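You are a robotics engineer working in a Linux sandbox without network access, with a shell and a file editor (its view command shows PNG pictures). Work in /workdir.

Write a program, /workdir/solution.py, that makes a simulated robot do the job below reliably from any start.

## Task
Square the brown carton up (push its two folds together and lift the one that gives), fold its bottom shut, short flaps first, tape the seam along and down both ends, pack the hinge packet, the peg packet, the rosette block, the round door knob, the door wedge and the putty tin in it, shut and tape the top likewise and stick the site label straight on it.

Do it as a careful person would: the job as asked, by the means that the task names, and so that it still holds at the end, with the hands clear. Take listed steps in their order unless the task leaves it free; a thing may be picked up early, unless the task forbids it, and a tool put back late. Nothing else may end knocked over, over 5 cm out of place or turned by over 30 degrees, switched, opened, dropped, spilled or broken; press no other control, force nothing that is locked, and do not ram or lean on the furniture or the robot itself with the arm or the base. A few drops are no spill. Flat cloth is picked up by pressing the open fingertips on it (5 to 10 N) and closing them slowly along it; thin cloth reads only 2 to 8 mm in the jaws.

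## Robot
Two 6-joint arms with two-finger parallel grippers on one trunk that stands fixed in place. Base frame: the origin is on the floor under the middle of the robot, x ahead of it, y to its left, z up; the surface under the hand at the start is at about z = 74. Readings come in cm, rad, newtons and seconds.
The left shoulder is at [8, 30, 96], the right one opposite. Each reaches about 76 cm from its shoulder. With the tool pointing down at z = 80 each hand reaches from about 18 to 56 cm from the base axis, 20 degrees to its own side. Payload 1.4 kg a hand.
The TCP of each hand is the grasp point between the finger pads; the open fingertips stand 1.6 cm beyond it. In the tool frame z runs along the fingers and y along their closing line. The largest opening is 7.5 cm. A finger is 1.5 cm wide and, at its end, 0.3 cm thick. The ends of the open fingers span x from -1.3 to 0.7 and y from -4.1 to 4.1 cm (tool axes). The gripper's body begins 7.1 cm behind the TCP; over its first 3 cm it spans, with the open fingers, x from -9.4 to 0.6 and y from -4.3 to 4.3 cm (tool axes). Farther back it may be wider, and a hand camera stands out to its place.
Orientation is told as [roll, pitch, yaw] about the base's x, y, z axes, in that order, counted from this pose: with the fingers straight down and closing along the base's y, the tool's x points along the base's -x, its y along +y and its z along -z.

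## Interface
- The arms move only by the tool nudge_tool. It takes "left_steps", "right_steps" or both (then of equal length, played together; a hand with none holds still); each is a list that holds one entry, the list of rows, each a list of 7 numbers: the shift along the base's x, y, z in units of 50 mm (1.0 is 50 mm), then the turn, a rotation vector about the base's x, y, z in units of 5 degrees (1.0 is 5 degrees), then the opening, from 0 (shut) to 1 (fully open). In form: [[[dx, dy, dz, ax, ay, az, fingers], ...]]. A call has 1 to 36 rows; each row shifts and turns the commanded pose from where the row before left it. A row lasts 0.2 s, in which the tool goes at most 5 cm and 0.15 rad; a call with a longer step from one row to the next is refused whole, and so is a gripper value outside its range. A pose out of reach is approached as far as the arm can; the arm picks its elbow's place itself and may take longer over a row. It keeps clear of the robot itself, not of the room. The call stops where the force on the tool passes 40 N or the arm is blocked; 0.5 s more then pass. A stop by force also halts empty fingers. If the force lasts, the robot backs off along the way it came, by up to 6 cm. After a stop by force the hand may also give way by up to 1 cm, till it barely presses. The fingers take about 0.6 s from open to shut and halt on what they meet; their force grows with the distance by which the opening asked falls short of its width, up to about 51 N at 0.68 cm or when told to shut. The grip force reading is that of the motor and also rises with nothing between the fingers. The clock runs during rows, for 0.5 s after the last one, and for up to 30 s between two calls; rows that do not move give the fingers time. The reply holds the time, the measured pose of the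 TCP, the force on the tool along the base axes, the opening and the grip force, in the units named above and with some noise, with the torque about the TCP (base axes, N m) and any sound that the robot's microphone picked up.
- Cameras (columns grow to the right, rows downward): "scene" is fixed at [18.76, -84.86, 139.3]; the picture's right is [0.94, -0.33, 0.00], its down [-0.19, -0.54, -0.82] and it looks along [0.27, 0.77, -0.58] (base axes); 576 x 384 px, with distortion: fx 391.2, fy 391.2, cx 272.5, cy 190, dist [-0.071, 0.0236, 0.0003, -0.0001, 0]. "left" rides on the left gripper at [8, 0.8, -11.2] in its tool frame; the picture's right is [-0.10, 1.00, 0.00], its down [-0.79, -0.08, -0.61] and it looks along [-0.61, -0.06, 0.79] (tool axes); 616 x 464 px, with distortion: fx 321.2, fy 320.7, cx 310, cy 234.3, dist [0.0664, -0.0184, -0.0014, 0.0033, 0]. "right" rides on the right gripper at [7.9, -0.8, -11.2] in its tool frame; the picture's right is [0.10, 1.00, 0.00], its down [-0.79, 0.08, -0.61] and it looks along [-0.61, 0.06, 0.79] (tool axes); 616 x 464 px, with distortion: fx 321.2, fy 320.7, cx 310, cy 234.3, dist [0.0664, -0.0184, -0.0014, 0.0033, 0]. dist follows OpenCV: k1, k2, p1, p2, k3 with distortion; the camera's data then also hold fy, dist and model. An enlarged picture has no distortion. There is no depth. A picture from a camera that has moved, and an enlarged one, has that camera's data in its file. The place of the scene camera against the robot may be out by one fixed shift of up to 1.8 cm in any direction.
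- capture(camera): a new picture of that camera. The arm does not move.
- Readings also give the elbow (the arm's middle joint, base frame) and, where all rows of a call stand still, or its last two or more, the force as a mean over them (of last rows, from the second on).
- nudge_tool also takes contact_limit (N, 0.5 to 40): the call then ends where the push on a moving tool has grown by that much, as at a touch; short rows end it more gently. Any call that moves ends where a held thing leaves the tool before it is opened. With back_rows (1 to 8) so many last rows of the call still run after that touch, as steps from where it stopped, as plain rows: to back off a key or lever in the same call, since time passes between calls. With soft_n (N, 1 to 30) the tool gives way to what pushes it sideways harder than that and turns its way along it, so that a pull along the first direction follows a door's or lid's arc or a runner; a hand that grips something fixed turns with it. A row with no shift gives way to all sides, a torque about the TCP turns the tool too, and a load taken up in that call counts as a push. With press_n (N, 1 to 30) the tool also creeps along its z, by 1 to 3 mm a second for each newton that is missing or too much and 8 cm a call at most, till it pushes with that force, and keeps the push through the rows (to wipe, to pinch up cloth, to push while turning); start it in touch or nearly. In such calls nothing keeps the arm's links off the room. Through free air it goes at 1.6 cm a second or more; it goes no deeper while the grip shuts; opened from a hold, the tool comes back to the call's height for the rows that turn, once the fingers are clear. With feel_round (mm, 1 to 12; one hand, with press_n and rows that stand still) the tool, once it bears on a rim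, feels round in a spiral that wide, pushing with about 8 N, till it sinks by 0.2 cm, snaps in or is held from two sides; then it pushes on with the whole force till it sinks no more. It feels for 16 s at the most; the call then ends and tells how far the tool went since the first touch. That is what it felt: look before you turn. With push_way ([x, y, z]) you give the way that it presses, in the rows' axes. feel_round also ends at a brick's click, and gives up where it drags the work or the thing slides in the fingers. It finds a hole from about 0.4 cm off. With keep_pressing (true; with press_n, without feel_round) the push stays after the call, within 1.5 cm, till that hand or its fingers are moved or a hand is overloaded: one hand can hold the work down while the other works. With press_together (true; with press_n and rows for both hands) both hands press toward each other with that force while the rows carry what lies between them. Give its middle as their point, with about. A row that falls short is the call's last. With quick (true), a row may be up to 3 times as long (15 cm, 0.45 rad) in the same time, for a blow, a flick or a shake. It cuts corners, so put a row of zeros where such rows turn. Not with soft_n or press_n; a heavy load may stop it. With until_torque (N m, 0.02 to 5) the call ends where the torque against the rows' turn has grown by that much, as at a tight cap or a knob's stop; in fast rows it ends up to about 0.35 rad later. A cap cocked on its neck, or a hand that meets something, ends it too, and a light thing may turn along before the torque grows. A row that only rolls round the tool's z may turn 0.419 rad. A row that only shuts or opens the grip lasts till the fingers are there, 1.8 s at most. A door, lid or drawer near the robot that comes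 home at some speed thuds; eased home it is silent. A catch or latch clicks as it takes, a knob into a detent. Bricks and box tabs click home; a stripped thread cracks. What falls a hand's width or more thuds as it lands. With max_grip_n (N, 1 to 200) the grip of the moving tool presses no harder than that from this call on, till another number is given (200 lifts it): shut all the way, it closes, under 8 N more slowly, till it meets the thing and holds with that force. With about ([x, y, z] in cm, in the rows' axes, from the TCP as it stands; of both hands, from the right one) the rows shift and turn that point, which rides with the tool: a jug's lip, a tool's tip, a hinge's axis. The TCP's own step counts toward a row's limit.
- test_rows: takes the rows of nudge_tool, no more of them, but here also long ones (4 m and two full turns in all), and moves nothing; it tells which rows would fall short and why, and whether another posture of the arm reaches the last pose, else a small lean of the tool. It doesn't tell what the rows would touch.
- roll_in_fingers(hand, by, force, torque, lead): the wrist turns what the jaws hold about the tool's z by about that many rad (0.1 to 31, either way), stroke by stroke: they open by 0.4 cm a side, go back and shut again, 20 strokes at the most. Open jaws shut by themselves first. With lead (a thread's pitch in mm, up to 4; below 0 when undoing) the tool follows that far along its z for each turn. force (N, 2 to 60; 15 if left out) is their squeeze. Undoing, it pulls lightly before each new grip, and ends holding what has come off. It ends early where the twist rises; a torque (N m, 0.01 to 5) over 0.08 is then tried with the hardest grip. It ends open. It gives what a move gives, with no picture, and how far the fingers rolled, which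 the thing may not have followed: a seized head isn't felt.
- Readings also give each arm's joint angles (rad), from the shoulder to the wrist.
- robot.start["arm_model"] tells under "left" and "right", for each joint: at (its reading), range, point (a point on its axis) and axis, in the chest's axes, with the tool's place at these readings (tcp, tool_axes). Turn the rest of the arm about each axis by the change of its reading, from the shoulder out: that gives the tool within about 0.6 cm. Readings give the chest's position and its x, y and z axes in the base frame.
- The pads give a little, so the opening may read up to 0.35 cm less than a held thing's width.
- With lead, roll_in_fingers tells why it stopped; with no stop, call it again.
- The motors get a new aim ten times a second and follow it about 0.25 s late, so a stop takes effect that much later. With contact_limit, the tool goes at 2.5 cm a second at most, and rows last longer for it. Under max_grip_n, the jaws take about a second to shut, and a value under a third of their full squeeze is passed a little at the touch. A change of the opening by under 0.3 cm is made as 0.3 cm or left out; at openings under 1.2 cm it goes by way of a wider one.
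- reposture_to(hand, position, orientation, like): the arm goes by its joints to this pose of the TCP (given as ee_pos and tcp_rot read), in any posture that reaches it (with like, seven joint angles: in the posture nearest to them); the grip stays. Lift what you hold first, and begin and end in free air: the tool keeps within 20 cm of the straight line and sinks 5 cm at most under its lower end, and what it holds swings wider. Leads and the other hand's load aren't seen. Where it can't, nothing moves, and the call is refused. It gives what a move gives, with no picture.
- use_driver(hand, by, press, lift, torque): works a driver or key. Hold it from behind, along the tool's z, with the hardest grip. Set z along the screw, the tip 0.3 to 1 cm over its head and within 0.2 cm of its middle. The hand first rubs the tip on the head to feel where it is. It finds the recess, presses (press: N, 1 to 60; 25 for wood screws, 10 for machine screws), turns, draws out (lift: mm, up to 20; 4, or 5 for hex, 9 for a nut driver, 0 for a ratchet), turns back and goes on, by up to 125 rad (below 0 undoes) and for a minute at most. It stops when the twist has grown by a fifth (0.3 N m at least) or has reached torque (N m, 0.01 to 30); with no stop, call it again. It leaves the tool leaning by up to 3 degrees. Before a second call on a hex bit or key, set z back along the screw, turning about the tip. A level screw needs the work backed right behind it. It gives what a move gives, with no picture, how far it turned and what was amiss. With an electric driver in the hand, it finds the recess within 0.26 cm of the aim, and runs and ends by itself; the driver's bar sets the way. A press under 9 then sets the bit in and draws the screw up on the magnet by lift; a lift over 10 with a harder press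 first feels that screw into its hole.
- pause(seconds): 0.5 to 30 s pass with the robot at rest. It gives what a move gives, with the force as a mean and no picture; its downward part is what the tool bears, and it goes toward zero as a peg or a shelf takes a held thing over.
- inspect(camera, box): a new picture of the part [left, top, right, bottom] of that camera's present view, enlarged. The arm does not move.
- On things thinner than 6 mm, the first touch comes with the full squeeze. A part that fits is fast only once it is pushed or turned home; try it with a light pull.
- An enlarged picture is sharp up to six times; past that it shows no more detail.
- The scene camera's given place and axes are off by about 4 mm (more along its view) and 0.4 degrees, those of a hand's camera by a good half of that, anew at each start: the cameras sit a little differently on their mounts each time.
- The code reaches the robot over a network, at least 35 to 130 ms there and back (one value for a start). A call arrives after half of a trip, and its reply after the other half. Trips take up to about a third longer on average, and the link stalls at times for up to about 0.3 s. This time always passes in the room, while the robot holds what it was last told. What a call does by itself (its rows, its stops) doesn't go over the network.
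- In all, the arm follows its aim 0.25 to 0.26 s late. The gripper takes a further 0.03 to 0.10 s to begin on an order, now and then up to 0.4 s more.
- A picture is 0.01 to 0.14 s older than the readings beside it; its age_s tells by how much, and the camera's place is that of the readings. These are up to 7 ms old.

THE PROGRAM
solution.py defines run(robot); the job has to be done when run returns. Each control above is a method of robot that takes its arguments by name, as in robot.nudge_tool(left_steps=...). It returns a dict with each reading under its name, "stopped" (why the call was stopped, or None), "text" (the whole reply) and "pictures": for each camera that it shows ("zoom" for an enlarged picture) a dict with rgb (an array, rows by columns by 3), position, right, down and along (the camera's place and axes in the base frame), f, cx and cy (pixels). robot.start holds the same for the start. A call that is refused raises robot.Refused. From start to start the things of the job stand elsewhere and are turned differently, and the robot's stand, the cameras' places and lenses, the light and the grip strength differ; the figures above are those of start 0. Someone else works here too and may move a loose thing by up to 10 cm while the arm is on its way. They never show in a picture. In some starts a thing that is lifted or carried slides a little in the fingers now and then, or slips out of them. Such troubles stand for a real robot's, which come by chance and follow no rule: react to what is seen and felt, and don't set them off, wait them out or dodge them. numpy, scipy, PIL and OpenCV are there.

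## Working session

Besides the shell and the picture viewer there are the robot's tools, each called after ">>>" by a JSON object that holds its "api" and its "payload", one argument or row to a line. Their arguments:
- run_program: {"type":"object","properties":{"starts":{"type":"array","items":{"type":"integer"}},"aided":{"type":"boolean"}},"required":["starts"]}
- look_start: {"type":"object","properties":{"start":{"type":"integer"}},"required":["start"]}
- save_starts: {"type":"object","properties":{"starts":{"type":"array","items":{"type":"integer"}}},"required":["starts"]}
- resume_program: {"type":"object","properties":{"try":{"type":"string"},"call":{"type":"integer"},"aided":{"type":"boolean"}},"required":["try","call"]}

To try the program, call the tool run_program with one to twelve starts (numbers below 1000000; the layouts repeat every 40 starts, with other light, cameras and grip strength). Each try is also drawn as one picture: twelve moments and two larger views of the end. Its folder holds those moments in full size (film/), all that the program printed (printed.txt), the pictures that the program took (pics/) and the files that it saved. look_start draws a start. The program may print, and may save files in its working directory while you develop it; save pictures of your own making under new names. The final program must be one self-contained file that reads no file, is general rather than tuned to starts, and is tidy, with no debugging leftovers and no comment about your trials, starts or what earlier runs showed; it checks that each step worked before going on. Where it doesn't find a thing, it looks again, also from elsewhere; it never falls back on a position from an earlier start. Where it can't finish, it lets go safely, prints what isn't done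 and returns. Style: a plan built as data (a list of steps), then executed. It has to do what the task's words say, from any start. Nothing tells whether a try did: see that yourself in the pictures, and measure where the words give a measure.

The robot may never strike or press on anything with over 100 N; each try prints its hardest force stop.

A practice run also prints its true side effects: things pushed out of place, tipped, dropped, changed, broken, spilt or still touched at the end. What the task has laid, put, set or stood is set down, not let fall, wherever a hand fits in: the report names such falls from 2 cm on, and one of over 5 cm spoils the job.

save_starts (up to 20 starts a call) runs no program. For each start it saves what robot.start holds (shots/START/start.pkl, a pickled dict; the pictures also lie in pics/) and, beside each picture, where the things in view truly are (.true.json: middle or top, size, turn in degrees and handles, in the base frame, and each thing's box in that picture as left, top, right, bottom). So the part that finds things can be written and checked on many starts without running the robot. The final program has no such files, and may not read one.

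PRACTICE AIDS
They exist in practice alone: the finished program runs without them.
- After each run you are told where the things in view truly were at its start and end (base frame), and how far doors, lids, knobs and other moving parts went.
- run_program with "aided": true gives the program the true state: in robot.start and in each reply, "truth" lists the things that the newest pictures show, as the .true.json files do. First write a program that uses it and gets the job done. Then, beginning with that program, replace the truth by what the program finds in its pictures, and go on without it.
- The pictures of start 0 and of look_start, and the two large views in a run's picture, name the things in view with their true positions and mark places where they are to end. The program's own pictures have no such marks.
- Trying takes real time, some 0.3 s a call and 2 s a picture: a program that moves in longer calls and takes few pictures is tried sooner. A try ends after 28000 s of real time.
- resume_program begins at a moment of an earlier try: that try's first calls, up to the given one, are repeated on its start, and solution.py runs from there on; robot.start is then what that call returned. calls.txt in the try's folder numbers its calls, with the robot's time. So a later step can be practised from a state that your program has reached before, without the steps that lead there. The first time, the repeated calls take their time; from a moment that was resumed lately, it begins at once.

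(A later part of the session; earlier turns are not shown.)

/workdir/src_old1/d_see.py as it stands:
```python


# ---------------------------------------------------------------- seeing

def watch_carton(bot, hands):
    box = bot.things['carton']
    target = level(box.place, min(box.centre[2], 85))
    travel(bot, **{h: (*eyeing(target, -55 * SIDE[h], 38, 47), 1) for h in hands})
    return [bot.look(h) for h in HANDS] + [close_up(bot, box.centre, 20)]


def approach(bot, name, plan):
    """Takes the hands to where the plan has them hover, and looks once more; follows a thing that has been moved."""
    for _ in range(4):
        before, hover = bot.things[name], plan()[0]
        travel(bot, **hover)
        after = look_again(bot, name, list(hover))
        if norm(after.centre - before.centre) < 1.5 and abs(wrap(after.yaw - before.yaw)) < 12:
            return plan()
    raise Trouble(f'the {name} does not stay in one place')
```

```bash
cd /workdir && wc -l src/*.py dev/*.py && cat src/a_base.py
```

```text
   335 src/a_base.py
   207 src/b_calib.py
   255 src/c_room.py
   139 src/d_fit.py
    72 src/d_see.py
   271 src/e_carton.py
    67 src/f_turn.py
   160 src/g_tape.py
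    75 dev/aid.py
    69 dev/ba.py
    41 dev/bb.py
    58 dev/bc.py
    27 dev/c1.py
    19 dev/cal_test.py
    40 dev/col.py
    49 dev/dry.py
    21 dev/dv.py
    19 dev/e1.py
    19 dev/e10.py
    15 dev/e11.py
    33 dev/e12.py
     8 dev/e13.py
    23 dev/e14.py
    32 dev/e2.py
    25 dev/e3.py
    37 dev/e4.py
    29 dev/e5.py
    31 dev/e6.py
    22 dev/e7.py
     4 dev/e8.py
    19 dev/e9.py
    10 dev/ed.py
    17 dev/geo.py
    25 dev/lay.py
   452 dev/lib.py
    52 dev/off.py
     7 dev/r.py
    96 dev/s1.py
    39 dev/s2.py
    30 dev/s3.py
    31 dev/s3_old.py
    37 dev/sq.py
    35 dev/sq2.py
    52 dev/t1.py
    23 dev/tn.py
    92 dev/truth.py
     1 dev/x1.py
     1 dev/x2.py
    68 dev/x3.py
    18 dev/x4.py
    21 dev/x5.py
  3328 total
"""Makes up a flat carton, packs it, tapes it shut and labels it, with two arms.

Lengths are in cm, angles in degrees (joint angles in rad), forces in N; all in the base frame.
"""
import re

import cv2
import numpy as np
from scipy.sparse import coo_matrix
from scipy.sparse.csgraph import connected_components
from scipy.spatial.distance import cdist
from scipy.spatial.transform import Rotation

TABLE = 74.0
HANDS = ('left', 'right')
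SIDE = {'left': 1.0, 'right': -1.0}
X, Y, Z = np.eye(3)
NONE = np.zeros(3)
DOWN = np.diag([-1.0, 1.0, -1.0])


class Trouble(Exception):
    """A step did not give what it should."""


def require(condition, message):
    if not condition:
        raise Trouble(message)


# ---------------------------------------------------------------- geometry

def vec(*values):
    return np.array(values, float)


def norm(v):
    return np.linalg.norm(v, axis=-1)


def unit(v):
    return np.asarray(v, float) / norm(v)


def sin(degrees):
    return np.sin(np.radians(degrees))


def cos(degrees):
    return np.cos(np.radians(degrees))


def wrap(degrees, period=360):
    return (degrees + period / 2) % period - period / 2


def heading(v):
    return np.degrees(np.arctan2(v[1], v[0]))


def level(p, z):
    return vec(p[0], p[1], z)


def spin(v):
    """Rotation matrix of a rotation vector."""
    return cv2.Rodrigues(np.asarray(v, float))[0]


def rotvec(R):
    return Rotation.from_matrix(R).as_rotvec()


def turn(axis, degrees):
    return spin(unit(axis) * np.radians(degrees))


def rpy(roll=0.0, pitch=0.0, yaw=0.0):
    """Tool axes, counted from fingers down; a negative pitch points them ahead."""
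    return turn(Z, yaw) @ turn(Y, pitch) @ turn(X, roll) @ DOWN


def frame(z, y):
    x = unit(np.cross(y, z))
    return np.column_stack([x, np.cross(unit(z), x), unit(z)])


def tip(p, R):
    """The TCP for fingertips at p."""
    return p - 1.6 * R[:, 2]


# ---------------------------------------------------------------- the arms

LIMITS = np.array([[-2.58, 3.01], [-1.53, 2.05], [0.04, 3.05], [-1.53, 1.53], [0.04, 3.10], [-2.05, 2.05]])
STIFFNESS = vec(80, 80, 80, 11, 10, 10)
SLACK = vec(0.007, 0.020, 0.017, 0.017, 0.013, 0.013)
WRIST = vec(4.4, 0, 16.63)


def chain(hand, q):
    """Tool position and axes, and each joint's point and axis, at the joint angles q."""
    s = SIDE[hand]
    axes = [-s * Z, Y, Y, Y, s * X, s * Z]
    links = [vec(6, 30 * s, 96), 2 * X, 26.4 * Z, vec(24.5, 0, 6.0), -7.4 * Z, NONE]
    p, R, points, ways = NONE, np.eye(3), [], []
    for link, axis, angle in zip(links, axes, q - vec(0, 0, 1, 1, 1, 0) * np.pi / 2):
        p = p + R @ link
        points.append(p)
        ways.append(R @ axis)
        R = R @ spin(axis * angle)
    R = R @ DOWN
    return p + R @ WRIST, R, np.array(points), np.array(ways)


def joints(hand, p, R):
    """Joint angles for a tool pose, and their least distance from a limit (below 0: out of reach)."""
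    s = SIDE[hand]
    w = p - R @ WRIST - vec(6, 30 * s, 96)
    azimuth = np.arctan2(w[1], w[0])
    L = spin(-azimuth * Z) @ R
    side = np.arcsin(np.clip(L[1, 2], -1, 1))
    pitch = (np.arctan2(-L[2, 2], L[0, 2]) + 2.0) % (2 * np.pi) - 2.0
    M = (spin((pitch - np.pi / 2) * Y) @ spin(side * X)).T @ L @ DOWN
    r, h = np.hypot(w[0], w[1]) - 2 - 7.4 * np.cos(pitch), w[2] + 7.4 * np.sin(pitch)
    d, upper, lower = np.hypot(r, h), 26.4, np.hypot(24.5, 6.0)
    bend = np.arccos(np.clip((d * d - upper ** 2 - lower ** 2) / (2 * upper * lower), -1, 1))
    shoulder = np.arctan2(r, h) - np.arctan2(lower * np.sin(bend), upper + lower * np.cos(bend))
    elbow = bend + np.arctan2(6.0, 24.5)
    q = vec(-s * azimuth, shoulder, elbow, pitch - shoulder - elbow + np.pi / 2, np.pi / 2 + s * side,
            s * np.arctan2(M[1, 0], M[0, 0]))
    return q, min(np.min(q - LIMITS[:, 0]), np.min(LIMITS[:, 1] - q), (upper + lower - d) / 5)


def read_pose(reading, hand):
    return np.array(reading[hand + '_ee_pos']), rpy(*np.degrees(reading[hand + '_tcp_rot']))


class Arm:
    """One arm: where it is meant to be, and the command that brings its soft joints there."""

    def __init__(self, hand, reading):
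        self.hand = hand
        self.offset, self.mount, self.table = np.zeros(6), np.zeros(6), None
        self.point = 1.2 * Z
        self.load = (0.0, NONE)
        self.held = np.zeros((0, 4))
        self.astray = False
        self.grip = min(1.0, reading[hand + '_opening'] / 7.5)
        self.read(reading)
        self.restart()

    def read(self, reading):
        self.read_at = read_pose(reading, self.hand)
        self.opening = reading[self.hand + '_opening']

    def restart(self):
        """After a stop the robot's command is its present pose."""
        self.sent, self.aim = self.read_at, self.pose()
        self.way, self.bias, self.push = np.zeros(6), np.zeros(6), NONE

    def angles(self):
        return joints(self.hand, *self.read_at)[0] + self.offset

    def pose(self):
        return chain(self.hand, self.angles())[:2]

    def tips(self):
        p, R = self.pose()
        return p + 1.6 * R[:, 2]

    def levers(self, q, point):
        p, R, points, axes = chain(self.hand, q)
        return np.cross(axes, p + R @ point - points) / 100

    def felt(self):
        """The hand's push on its work, from how far the joints trail their command."""
        q = self.angles()
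        lag = joints(self.hand, *self.sent)[0] + self.offset - q - SLACK * self.way
        torque = STIFFNESS * lag - self.levers(q, self.load[1])[:, 2] * self.load[0]
        weight = 1 / (STIFFNESS * SLACK + 0.2)
        return np.linalg.lstsq(self.levers(q, self.point) * weight[:, None], torque * weight, rcond=None)[0]

    def command(self, q, push):
        """The pose to ask for; where a joint meets its limit, the others keep the work point in place."""
        torque = self.levers(q, self.point) @ push + self.levers(q, self.load[1])[:, 2] * self.load[0]
        wish = q - self.offset + SLACK * self.way + self.bias + torque / STIFFNESS
        held = np.clip(wish, LIMITS[:, 0], LIMITS[:, 1])
        if np.any(held != wish):
            levers = self.levers(q, self.point).T
            held[:3] += np.linalg.lstsq(levers[:, :3], levers @ (wish - held), rcond=0.08)[0]
        return chain(self.hand, held)[:2]


def swing(hand, start, end, lift=0.0):
    """Waypoints from one pose to another, evenly through the joints."""
    q0, q1 = joints(hand, *start)[0], joints(hand, *end)[0]
    count = int(np.abs(q1 - q0).max() / 0.12) + 1
    way = []
    for share in np.arange(1, count + 1) / count:
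        p, R = chain(hand, q0 + (q1 - q0) * share)[:2]
        way.append((p + Z * lift * np.sin(np.pi * share), R))
    return way


def finely(poses, stages):
    """The stages, with as many between them as keep every row within the robot's longest step."""
    fine = []
    for stage in stages:
        steps = [(p - p0, rotvec(R @ R0.T)) for (p0, R0, *_), (p, R, _) in zip(poses, stage)]
        count = max(int(max(norm(shift) / 4.9, norm(angle) / 0.147)) + 1 for shift, angle in steps)
        fine += [[(p - shift * rest, spin(-angle * rest) @ R, opening) for (p, R, opening), (shift, angle) in zip(stage, steps)]
                 for rest in np.arange(count)[::-1] / count]
        poses = stage
    return fine


def rows_of(start, goals):
    return [np.r_[(p - p0) / 5, np.degrees(rotvec(R @ R0.T)) / 5, opening].tolist()
            for (p0, R0, *_), (p, R, opening) in zip([start, *goals], goals)]


class Bot:
    """The robot, with its readings and pictures put right by what the survey has found."""

    def __init__(self, robot):
        self.robot = robot
        self.arm = {h: Arm(h, robot.start) for h in HANDS}
        self.left, self.right = self.arm['left'], self.arm['right']
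        self.heard = ''
        self.known = {}
        self.things = {}

    def take(self, reply):
        for arm in self.arm.values():
            arm.read(reply)
        self.heard += ' '.join(line for line in reply['text'].split('\n') if 'heard' in line)
        return reply

    def wait(self, seconds):
        self.take(self.robot.pause(seconds=seconds))

    def send(self, goals, **options):
        """Plays (position, axes, opening) goals for each hand; False if a touch or a block has cut them short."""
        arms, todo, mishaps = [self.arm[h] for h in goals], list(zip(*goals.values())), 0
        while todo:
            todo = finely([arm.sent for arm in arms], todo)
            size = int(np.ceil(len(todo) / np.ceil(len(todo) / 36)))
            rows = {arm.hand + '_steps': [rows_of(arm.sent, part)] for arm, part in zip(arms, zip(*todo[:size]))}
            reply = self.take(self.robot.nudge_tool(**rows, **options))
            short = 'out of reach' in reply['text']
            cut = re.search(r'row (\d+)', reply['stopped'] or reply['text']) if reply['stopped'] or short else None
            size = min(size, int(cut[1])) if cut else size
            for arm, (p, R, opening) in zip(arms, todo[size - 1]):
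                arm.sent, arm.grip = arm.read_at if reply['stopped'] else (p, R), opening
                if short and f'{arm.hand} hand out of reach' in reply['text']:
                    arm.sent, arm.astray = arm.command(arm.angles(), arm.push), True
            mishaps += bool(cut)
            if mishaps > 8 or reply['stopped'] and 'left the tool' not in reply['stopped']:
                for arm in arms:
                    arm.restart()
                return False
            todo = todo[size - bool(reply['stopped']):]
        return True

    def move(self, left=None, right=None, step=3.0, turn_step=0.11, rest=0, settle=0, **options):
        """Straight legs through waypoints (position, axes, opening, push); None keeps a value."""
        ways = {h: way for h, way in zip(HANDS, (left, right)) if way is not None}
        goals = {h: [] for h in ways}
        now = {h: (*self.arm[h].aim, self.arm[h].grip, self.arm[h].push) for h in ways}
        q = {h: joints(h, *self.arm[h].aim)[0] for h in ways}
        for k in range(max(len(way) for way in ways.values())):
            given = {h: (*(way[k] if k < len(way) else ()), *[None] * 4) for h, way in ways.items()}
            to = {h: [old if new is None else new for old, new in zip(now[h], given[h])] for h in ways}
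            legs = {h: (to[h][0] - now[h][0], rotvec(to[h][1] @ now[h][1].T), to[h][3] - now[h][3]) for h in ways}
            count = max(int(max(norm(shift) / step, norm(angle) / turn_step, norm(push) / 2.5) - 1e-6) + 1
                        for shift, angle, push in legs.values())
            for h, (shift, angle, push) in legs.items():
                arm = self.arm[h]
                for share in np.arange(1, count + 1) / count:
                    ahead = self.solve(h, now[h][0] + shift * share, spin(angle * share) @ now[h][1], to[h][2])
                    arm.way = np.clip(arm.way + (ahead - q[h]) / 0.002, -1, 1)
                    q[h] = ahead
                    goals[h].append((*arm.command(ahead, now[h][3] + push * share), to[h][2]))
            now = to
        for h in ways:
            goals[h] += goals[h][-1:] * rest
            self.arm[h].aim, self.arm[h].push = tuple(now[h][:2]), now[h][3]
        done = self.send(goals, **options)
        require(done or 'contact_limit' in options, 'a move was stopped')
        for _ in range(settle if done else 0):
            self.settle(ways)
        return done

    def regain(self):
        """In free air: gives a hand whose command is no longer known exactly a new one."""
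        for arm in self.arm.values():
            if arm.astray and not norm(arm.push):
                p, R = arm.sent
                try:
                    self.take(self.robot.reposture_to(hand=arm.hand, position=p.tolist(),
                                                      orientation=Rotation.from_matrix(R @ DOWN).as_euler('xyz').tolist()))
                    arm.astray = False
                except self.robot.Refused:
                    pass

    def solve(self, hand, p, R, opening):
        q, margin = joints(hand, p, R)
        require(margin > -0.12, f'the {hand} hand cannot reach {np.round(p)}')
        return q

    def settle(self, hands):
        """Takes out what friction has left between the aim and the readings."""
        goals = {}
        for h in hands:
            arm = self.arm[h]
            p, R = arm.pose()
            if norm(p - arm.aim[0]) > 0.12 or norm(rotvec(R @ arm.aim[1].T)) > 0.02:
                q = joints(h, *arm.aim)[0]
                gap = np.clip(q - arm.angles(), -0.05, 0.05)
                off = np.abs(gap) > 0.0015
                arm.bias = arm.bias + off * gap * np.where(gap * arm.way > 0, 0.9, 0.4)
                arm.way = np.where(off, np.sign(gap), arm.way)
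                goals[h] = [(*arm.command(q, arm.push), arm.grip)] * 2
        if goals:
            require(self.send(goals), 'a move was stopped')

    def go(self, hand, *way, **options):
        return self.move(**{hand: way}, **options)

    def both(self, way_of, **options):
        return self.move(*(way_of(h) for h in HANDS), **options)

    def look(self, hand):
        return View(hand, self.robot.capture(camera=hand)['pictures'][hand], self.arm)
```

```bash
cd /workdir && cat src/b_calib.py src/d_see.py
```

```text
# ---------------------------------------------------------------- pictures

FINGER_OUTLINE = np.array([(0, 464), (40, 340), (200, 170), (245, 170), (250, 335), (375, 335), (375, 160),
                           (425, 160), (616, 330), (616, 464)])


class View:
    """A picture from a hand, with the place and axes of its camera."""

    def __init__(self, camera, picture, arms):
        self.camera, self.rgb, self.table = camera, np.ascontiguousarray(picture['rgb']), arms[camera].table
        self.lens = np.array([[picture['f'], 0, picture['cx']], [0, picture.get('fy', picture['f']), picture['cy']],
                              [0, 0, 1.0]])
        self.distortion = np.array(picture.get('dist', np.zeros(5)), float)
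        axes = np.column_stack([picture[k] for k in ('right', 'down', 'along')])
        self.given = (np.array(picture['position'], float), Rotation.from_matrix(axes).as_matrix())
        self.eye, self.axes = self.given
        self.read = joints(camera, *arms[camera].read_at)[0]
        self.arms = {h: (arm.angles(), arm.opening) for h, arm in arms.items()}
        self.free = np.full(self.rgb.shape[:2], 255, np.uint8)
        self.maps = {}
        cv2.fillPoly(self.free, [FINGER_OUTLINE], 0)
        self.correct(arms[camera].offset, arms[camera].mount)
        self.hide_arms()

    def hide_arms(self):
        for hand, (q, opening) in self.arms.items():
            spheres = body(hand, q, opening)
            if hand == self.camera:
                spheres = spheres[np.r_[:2 * len(FINGER) * (opening < 7), -18:0]]
            for ball in spheres:
                ray = ball[:3] - self.eye
                aside = frame(ray, self.axes[:, 0] + 0.01)[:, :2] @ [cos(line(0, 330, 12)), sin(line(0, 330, 12))]
                rim = self.project(ball[:3] + (ball[3] + 0.5) * aside.T)
                rim = rim[np.isfinite(rim[:, 0])]
                if len(rim) > 2:
                    cv2.fillConvexPoly(self.free, cv2.convexHull(np.int32(rim)), 0)

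    def blurred(self, kind, width, pixels):
        """At the pixels: the picture's edges, or its likeness to a paint, blurred over a width."""
        if kind not in self.maps:
            self.maps[kind] = [edge_field(self) if kind == 'edges' else
                               likeness(cv2.GaussianBlur(tones(self.rgb), (0, 0), 1) - self.table, kind) * (self.free > 0)]
            self.maps[kind] += [cv2.pyrDown(self.maps[kind][0])]
            self.maps[kind] += [cv2.pyrDown(self.maps[kind][1])]
        coarse = int(np.clip(np.log2(width / 1.5), 0, 2))
        image = cv2.GaussianBlur(self.maps[kind][coarse], (0, 0), width / 2 ** coarse)
        return cv2.remap(image, np.ascontiguousarray(pixels / 2 ** coarse), None, cv2.INTER_LINEAR)

    def correct(self, offset, mount):
        """Sets the camera right; returns how it shifts and turns with each joint's offset and with its mount."""
        p0, R0 = chain(self.camera, self.read)[:2]
        p, R, points, ways = chain(self.camera, self.read + offset)
        eye, axes = p + R @ R0.T @ (self.given[0] - p0), R @ R0.T @ self.given[1]
        self.eye, self.axes = eye + axes @ mount[:3], spin(axes @ mount[3:]) @ axes
        return np.hstack([np.vstack([np.cross(ways, eye - points).T, ways.T]), np.kron(np.eye(2), axes)])

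    def project(self, points):
        d = (np.asarray(points, float) - self.eye) @ self.axes
        depth = np.where(d[..., 2] > 0.5, d[..., 2], np.nan)
        x, y = d[..., 0] / depth, d[..., 1] / depth
        k1, k2, p1, p2, _ = self.distortion
        r = np.where(x * x + y * y < 2.0, x * x + y * y, np.nan)
        gain = 1 + r * (k1 + r * k2)
        x, y = x * gain + 2 * p1 * x * y + p2 * (r + 2 * x * x), y * gain + p1 * (r + 2 * y * y) + 2 * p2 * x * y
        return np.stack([self.lens[0, 0] * x + self.lens[0, 2], self.lens[1, 1] * y + self.lens[1, 2]], -1)

    def sample(self, image, points):
        """The image's values at a two-dimensional array of points; 0 outside the picture."""
        pixels = np.nan_to_num(self.project(points), nan=-9).astype(np.float32)
        return cv2.remap(image, pixels[..., 0], pixels[..., 1], cv2.INTER_LINEAR)


def sheet(xs, ys, z):
    """A level grid of points; rows run along x."""
    return np.stack(np.broadcast_arrays(xs[:, None], ys[None, :], float(z)), -1)


# ---------------------------------------------------------------- calibration

OFFSET_SPREAD = np.radians([1.5, 1.0, 1.0, 3.0, 2.0, 2.0])


def features(view, cell=0.1):
    """Distinct spots of a picture, described as they look from straight above."""
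    grid = sheet(np.arange(20, 90, cell), np.arange(-65, 70, cell), TABLE + 1.5)
    image = view.sample(cv2.cvtColor(view.rgb, cv2.COLOR_RGB2GRAY), grid)
    valid = cv2.erode((view.sample(view.free, grid) > 250).astype(np.uint8), np.ones((9, 9), np.uint8))
    left, top, width, height = cv2.boundingRect(valid)
    part = np.s_[top:top + height, left:left + width]
    spots, looks = cv2.SIFT_create(1500, contrastThreshold=0.015).detectAndCompute(image[part], valid[part])
    if len(spots) < 2:
        return None
    places = grid[top, left] + np.array([s.pt for s in spots]) @ np.array([Y, X]) * cell
    rays = (places - view.eye) @ view.axes
    return dict(places=places, looks=looks, rays=rays[:, :2] / rays[:, 2:], angles=np.array([s.angle for s in spots]))


def matches(a, b):
    """Index pairs of the spots that two pictures share."""
    cost = (a['looks'] ** 2).sum(1)[:, None] + (b['looks'] ** 2).sum(1) - 2 * a['looks'] @ b['looks'].T
    cost[np.abs(wrap(a['angles'][:, None] - b['angles'])) > 25] = 1e6
    cost[cdist(a['places'], b['places']) > 9] = 1e6
    two = np.argpartition(cost, 1, axis=1)[:, :2]
    i, j = np.arange(len(two)), two[:, 0]
    good = (cost[i, j] < 0.6 * cost[i, two[:, 1]]) & (cost[i, j] < 260 ** 2) & (cost.argmin(0)[j] == i)
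    pairs = np.column_stack([i, j])[good]
    if len(pairs) >= 8:
        _, fits = cv2.findHomography(a['places'][pairs[:, 0], :2], b['places'][pairs[:, 1], :2], cv2.RANSAC, 1.2)
        if fits is not None and fits.sum() >= 8:
            return pairs[fits.ravel() > 0]
    return pairs[:0]


def tracks(views):
    """For each sighting of a spot that several pictures share: picture, spot, ray and first guess of its place."""
    found = [(k, f) for k, f in enumerate(map(features, views)) if f]
    starts = np.cumsum([0] + [len(f['rays']) for _, f in found])
    links = np.vstack([matches(found[a][1], found[b][1]) + starts[[a, b]] for a in range(len(found)) for b in range(a)])
    spot = connected_components(coo_matrix((np.ones(len(links)), links.T), (starts[-1],) * 2), directed=False)[1]
    picture = np.repeat([k for k, _ in found], np.diff(starts))
    count = np.bincount(spot)
    once = np.bincount(np.unique(spot * len(views) + picture) // len(views)) == count
    use = ((count > 1) & once)[spot]
    rays, places = (np.vstack([f[key] for _, f in found])[use] for key in ('rays', 'places'))
    return picture[use], np.unique(spot[use], return_inverse=True)[1], rays, places


def summed(index, values):
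    total = np.zeros((index.max() + 1, *values.shape[1:]))
    np.add.at(total, index, values)
    return total


def adjust(views):
    """The joints' offsets and the cameras' mounts with which all pictures agree best (bundle adjustment).

    Each hand picture also gets a little play of its own, for the backlash of the joints.
    """
    picture, spot, rays, places = tracks(views)
    slots = np.array([12 * HANDS.index(view.camera) for view in views])
    spread = np.r_[np.tile(np.r_[OFFSET_SPREAD, 0.15, 0.15, 0.4, [0.003] * 3], 2), np.tile([0.05] * 3 + [0.0025] * 3, len(views))]
    points = summed(spot, places) / np.bincount(spot)[:, None]
    x = np.zeros(len(spread))
    play = x[24:].reshape(-1, 6)
    for round_ in range(30):
        moves = np.zeros((len(views), 6, len(x)))
        for k, (view, slot) in enumerate(zip(views, slots)):
            moves[k, :, slot:slot + 12] = view.correct(x[slot:slot + 6], x[slot + 6:slot + 12] + play[k])
            moves[k, :, 24 + 6 * k:30 + 6 * k] = moves[k, :, slot + 6:slot + 12]
        eyes, axes = np.array([v.eye for v in views])[picture], np.array([v.axes for v in views])[picture]
        away = points[spot] - eyes
        seen = np.einsum('kij,ki->kj', axes, away)
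        miss = (seen[:, :2] / seen[:, 2:] - rays) * 320
        weight = 1 / (1 + (norm(miss) / max(0.8, 20 * 0.7 ** round_)) ** 2)
        by_point = axes.transpose(0, 2, 1)[:, :2] - (seen[:, :2] / seen[:, 2:])[:, :, None] * axes[:, None, :, 2]
        by_point *= (320 / seen[:, 2:])[:, :, None]
        by_x = np.concatenate([-by_point, np.cross(by_point, away[:, None])], 2) @ moves[picture]
        weighted = (by_point * weight[:, None, None]).transpose(0, 2, 1)
        firm, pull, mixed = (summed(spot, weighted @ m) for m in (by_point, miss[:, :, None], by_x))
        firm[:, 2, 2] += max(1e-4, 0.3 * 0.5 ** round_)
        give = np.linalg.inv(firm + 1e-5 * np.eye(3))
        root = np.repeat(np.sqrt(weight), 2)
        flat, shared = by_x.reshape(-1, len(x)) * root[:, None], mixed.reshape(-1, len(x)).T
        normal = flat.T @ flat - shared @ (give @ mixed).reshape(-1, len(x)) + np.diag(spread ** -2)
        slope = flat.T @ (miss.ravel() * root) - shared @ (give @ pull).ravel() + x * spread ** -2
        change = -np.linalg.solve(normal, slope)
        points -= (give @ (pull + (mixed @ change)[..., None]))[..., 0]
        x += change
    agreeing = np.bincount(slots[picture][norm(miss) < 1.5] // 12, minlength=2)
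    return x[:24].reshape(2, 2, 6), agreeing.min()


SURVEY = [(25, 30, 65, 70, 105, 35), (25, -10, 100, 70, 85, 75), (-25, 15, 115, 65, 45, 95), (10, 10, 125, 10, 55, 75),
          (25, 35, 85, 70, 125, -65), (-20, 25, 60, 75, 85, -90), (20, 20, 75, 75, 75, -70),
          (25, -15, 120, 55, 80, -95), (-20, -5, 125, 40, 90, -45), (-40, 10, 80, 65, 85, -25), (-45, -5, 95, 82, 90, -45)]
REST = (-25, -15, 115, 65, 90, -20)


def posture(hand, degrees):
    return chain(hand, np.radians(degrees))[:2]


def to_posture(bot, degrees, opening=1.0):
    bot.both(lambda h: [(*pose, opening) for pose in swing(h, bot.arm[h].aim, posture(h, degrees), 3)],
             step=4.5, turn_step=0.14, rest=1)


def calibrate(bot):
    """Looks over the table from many postures and finds from the pictures what the readings are off by."""
    views = []
    to_posture(bot, REST)
    for degrees in SURVEY:
        to_posture(bot, degrees)
        views += [bot.look(h) for h in HANDS]
    found, agreeing = adjust(views)
    require(agreeing > 150, 'the pictures of the table do not fit together')
    for arm, (offset, mount) in zip(bot.arm.values(), found):
        own = [view for view in views if view.camera == arm.hand]
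        arm.offset, arm.mount, arm.table = offset, mount, table_tones(own)
        arm.aim = arm.pose()
        for view in own:
            view.table = arm.table
    bot.known['survey'] = views
    to_posture(bot, REST)


# ---------------------------------------------------------------- finding the things

CELL = 0.4
AHEAD, ACROSS = np.arange(12, 80, CELL), np.arange(-76, 76, CELL)


def table_tones(views):
    """The tones of the table in one camera's pictures: of all that lies on it, it is the plainest."""
    grid = sheet(line(40, 66, 27), line(-45, 60, 100), TABLE)
    seen = np.vstack([tones(view.sample(view.rgb, grid))[view.sample(view.free, grid) > 250] for view in views])
    middle = np.median(seen[seen[:, 1] - seen[:, 2] < np.median(seen[:, 1] - seen[:, 2])], 0)
    for _ in range(3):
        middle = np.median(seen[norm(seen[:, 1:] - middle[1:]) < 0.07], 0)
    return middle


def from_above(views, z):
    """The tones that most pictures agree on at a height, on a level grid; not a number where none shows it."""
    grid = sheet(AHEAD, ACROSS, z)
    steep = [norm(grid - view.eye) < 3 * (view.eye[2] - z) for view in views]
    layers = np.ma.masked_invalid([np.where((ok & (view.sample(view.free, grid) > 250))[..., None],
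                                            tones(view.sample(view.rgb, grid)) - view.table, np.nan) for view, ok in zip(views, steep)])
    return np.ma.median(layers, 0).filled(np.nan)


def patches(top, paint, size, allowed=True, count=1):
    """The middles of the patches of a view from above that best suit a paint."""
    like = cv2.GaussianBlur(np.nan_to_num(likeness(top, paint), nan=-1).astype(np.float32), (0, 0), size / 3 / CELL) - 3 * ~np.asarray(allowed)
    grid = sheet(AHEAD, ACROSS, TABLE)
    for _ in range(count):
        middle = grid[np.unravel_index(like.argmax(), like.shape)]
        like[norm(grid - middle) < size + 2] = -9
        yield middle


def best_fit(guesses, views, spread, others=()):
    """The best of the fits from several first guesses, each in the pictures that show it best."""
    faces, fits = [other.shape()[0] for other in others], []
    for guess in guesses:
        probe = Probe(guess)
        best = sorted(views, key=lambda view: -probe.weights(guess, view, faces)[0].sum() / norm(guess.centre - view.eye))
        fits.append(fit(guess, best[:5], spread, others))
    return max(fits, key=lambda found: found[1])


def seek(name, views, others):
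    """Finds a thing anywhere on the table by its paint; returns it with the merit of its fit."""
    grid = sheet(AHEAD, ACROSS, TABLE)
    allowed = (grid[..., 0] < 76) & np.all([grid[..., 0] > 0] + [other.block().distance(grid) > 0.5 for other in others], 0)
    if name == 'carton':
        guesses = [Carton(p, 8, -90, -88) for p in patches(from_above(views, TABLE + 1), 'card', 22, grid[..., 0] > 30)]
    elif name == 'gun':
        guesses = [Thing(SIZES[name], p - turn(Z, yaw) @ ROLL, yaw, name=name)
                   for p in patches(from_above(views, TABLE + 4), 'orange', 9, allowed) for yaw in (0, 90, 180, -90)]
    elif name == 'feeder':
        places = patches(from_above(views, TABLE + 7.5), 'white', 8, allowed & (grid[..., 1] < -20) & (np.abs(grid[..., 0] - 46) < 22), 3)
        guesses = [Thing(SIZES[name], p, yaw, name=name) for p in places for yaw in (-20, 15)]
    else:
        places = patches(from_above(views, TABLE + 2.3), SHAPES[name][0][2][0], 4, allowed, 2)
        guesses = [Thing(SIZES[name], p, yaw, name=name) for p in places for yaw in range(0, TURNS[name], 90) or [0]]
    return best_fit(guesses, views, [2, 2, 25 * bool(TURNS.get(name, 1))], others)


def table_edges(views):
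    """How near the table comes to the robot, and how far it goes to the right."""
    bare = np.nan_to_num(likeness(from_above(views, TABLE), 'table'), nan=-1) > 0
    strips = [bare[:, np.abs(ACROSS - y) < 10].mean(1) for y in (-35, 35)]
    front = np.mean([AHEAD[np.argmax(np.convolve(strip, [1] * 8 + [-1] * 8, 'same')[:75])] for strip in strips])
    strip = bare[(AHEAD > front + 2) & (AHEAD < 70)].mean(0)
    return front, ACROSS[np.argmax(np.convolve(strip, [1] * 8 + [-1] * 8, 'same')[:85])]
```

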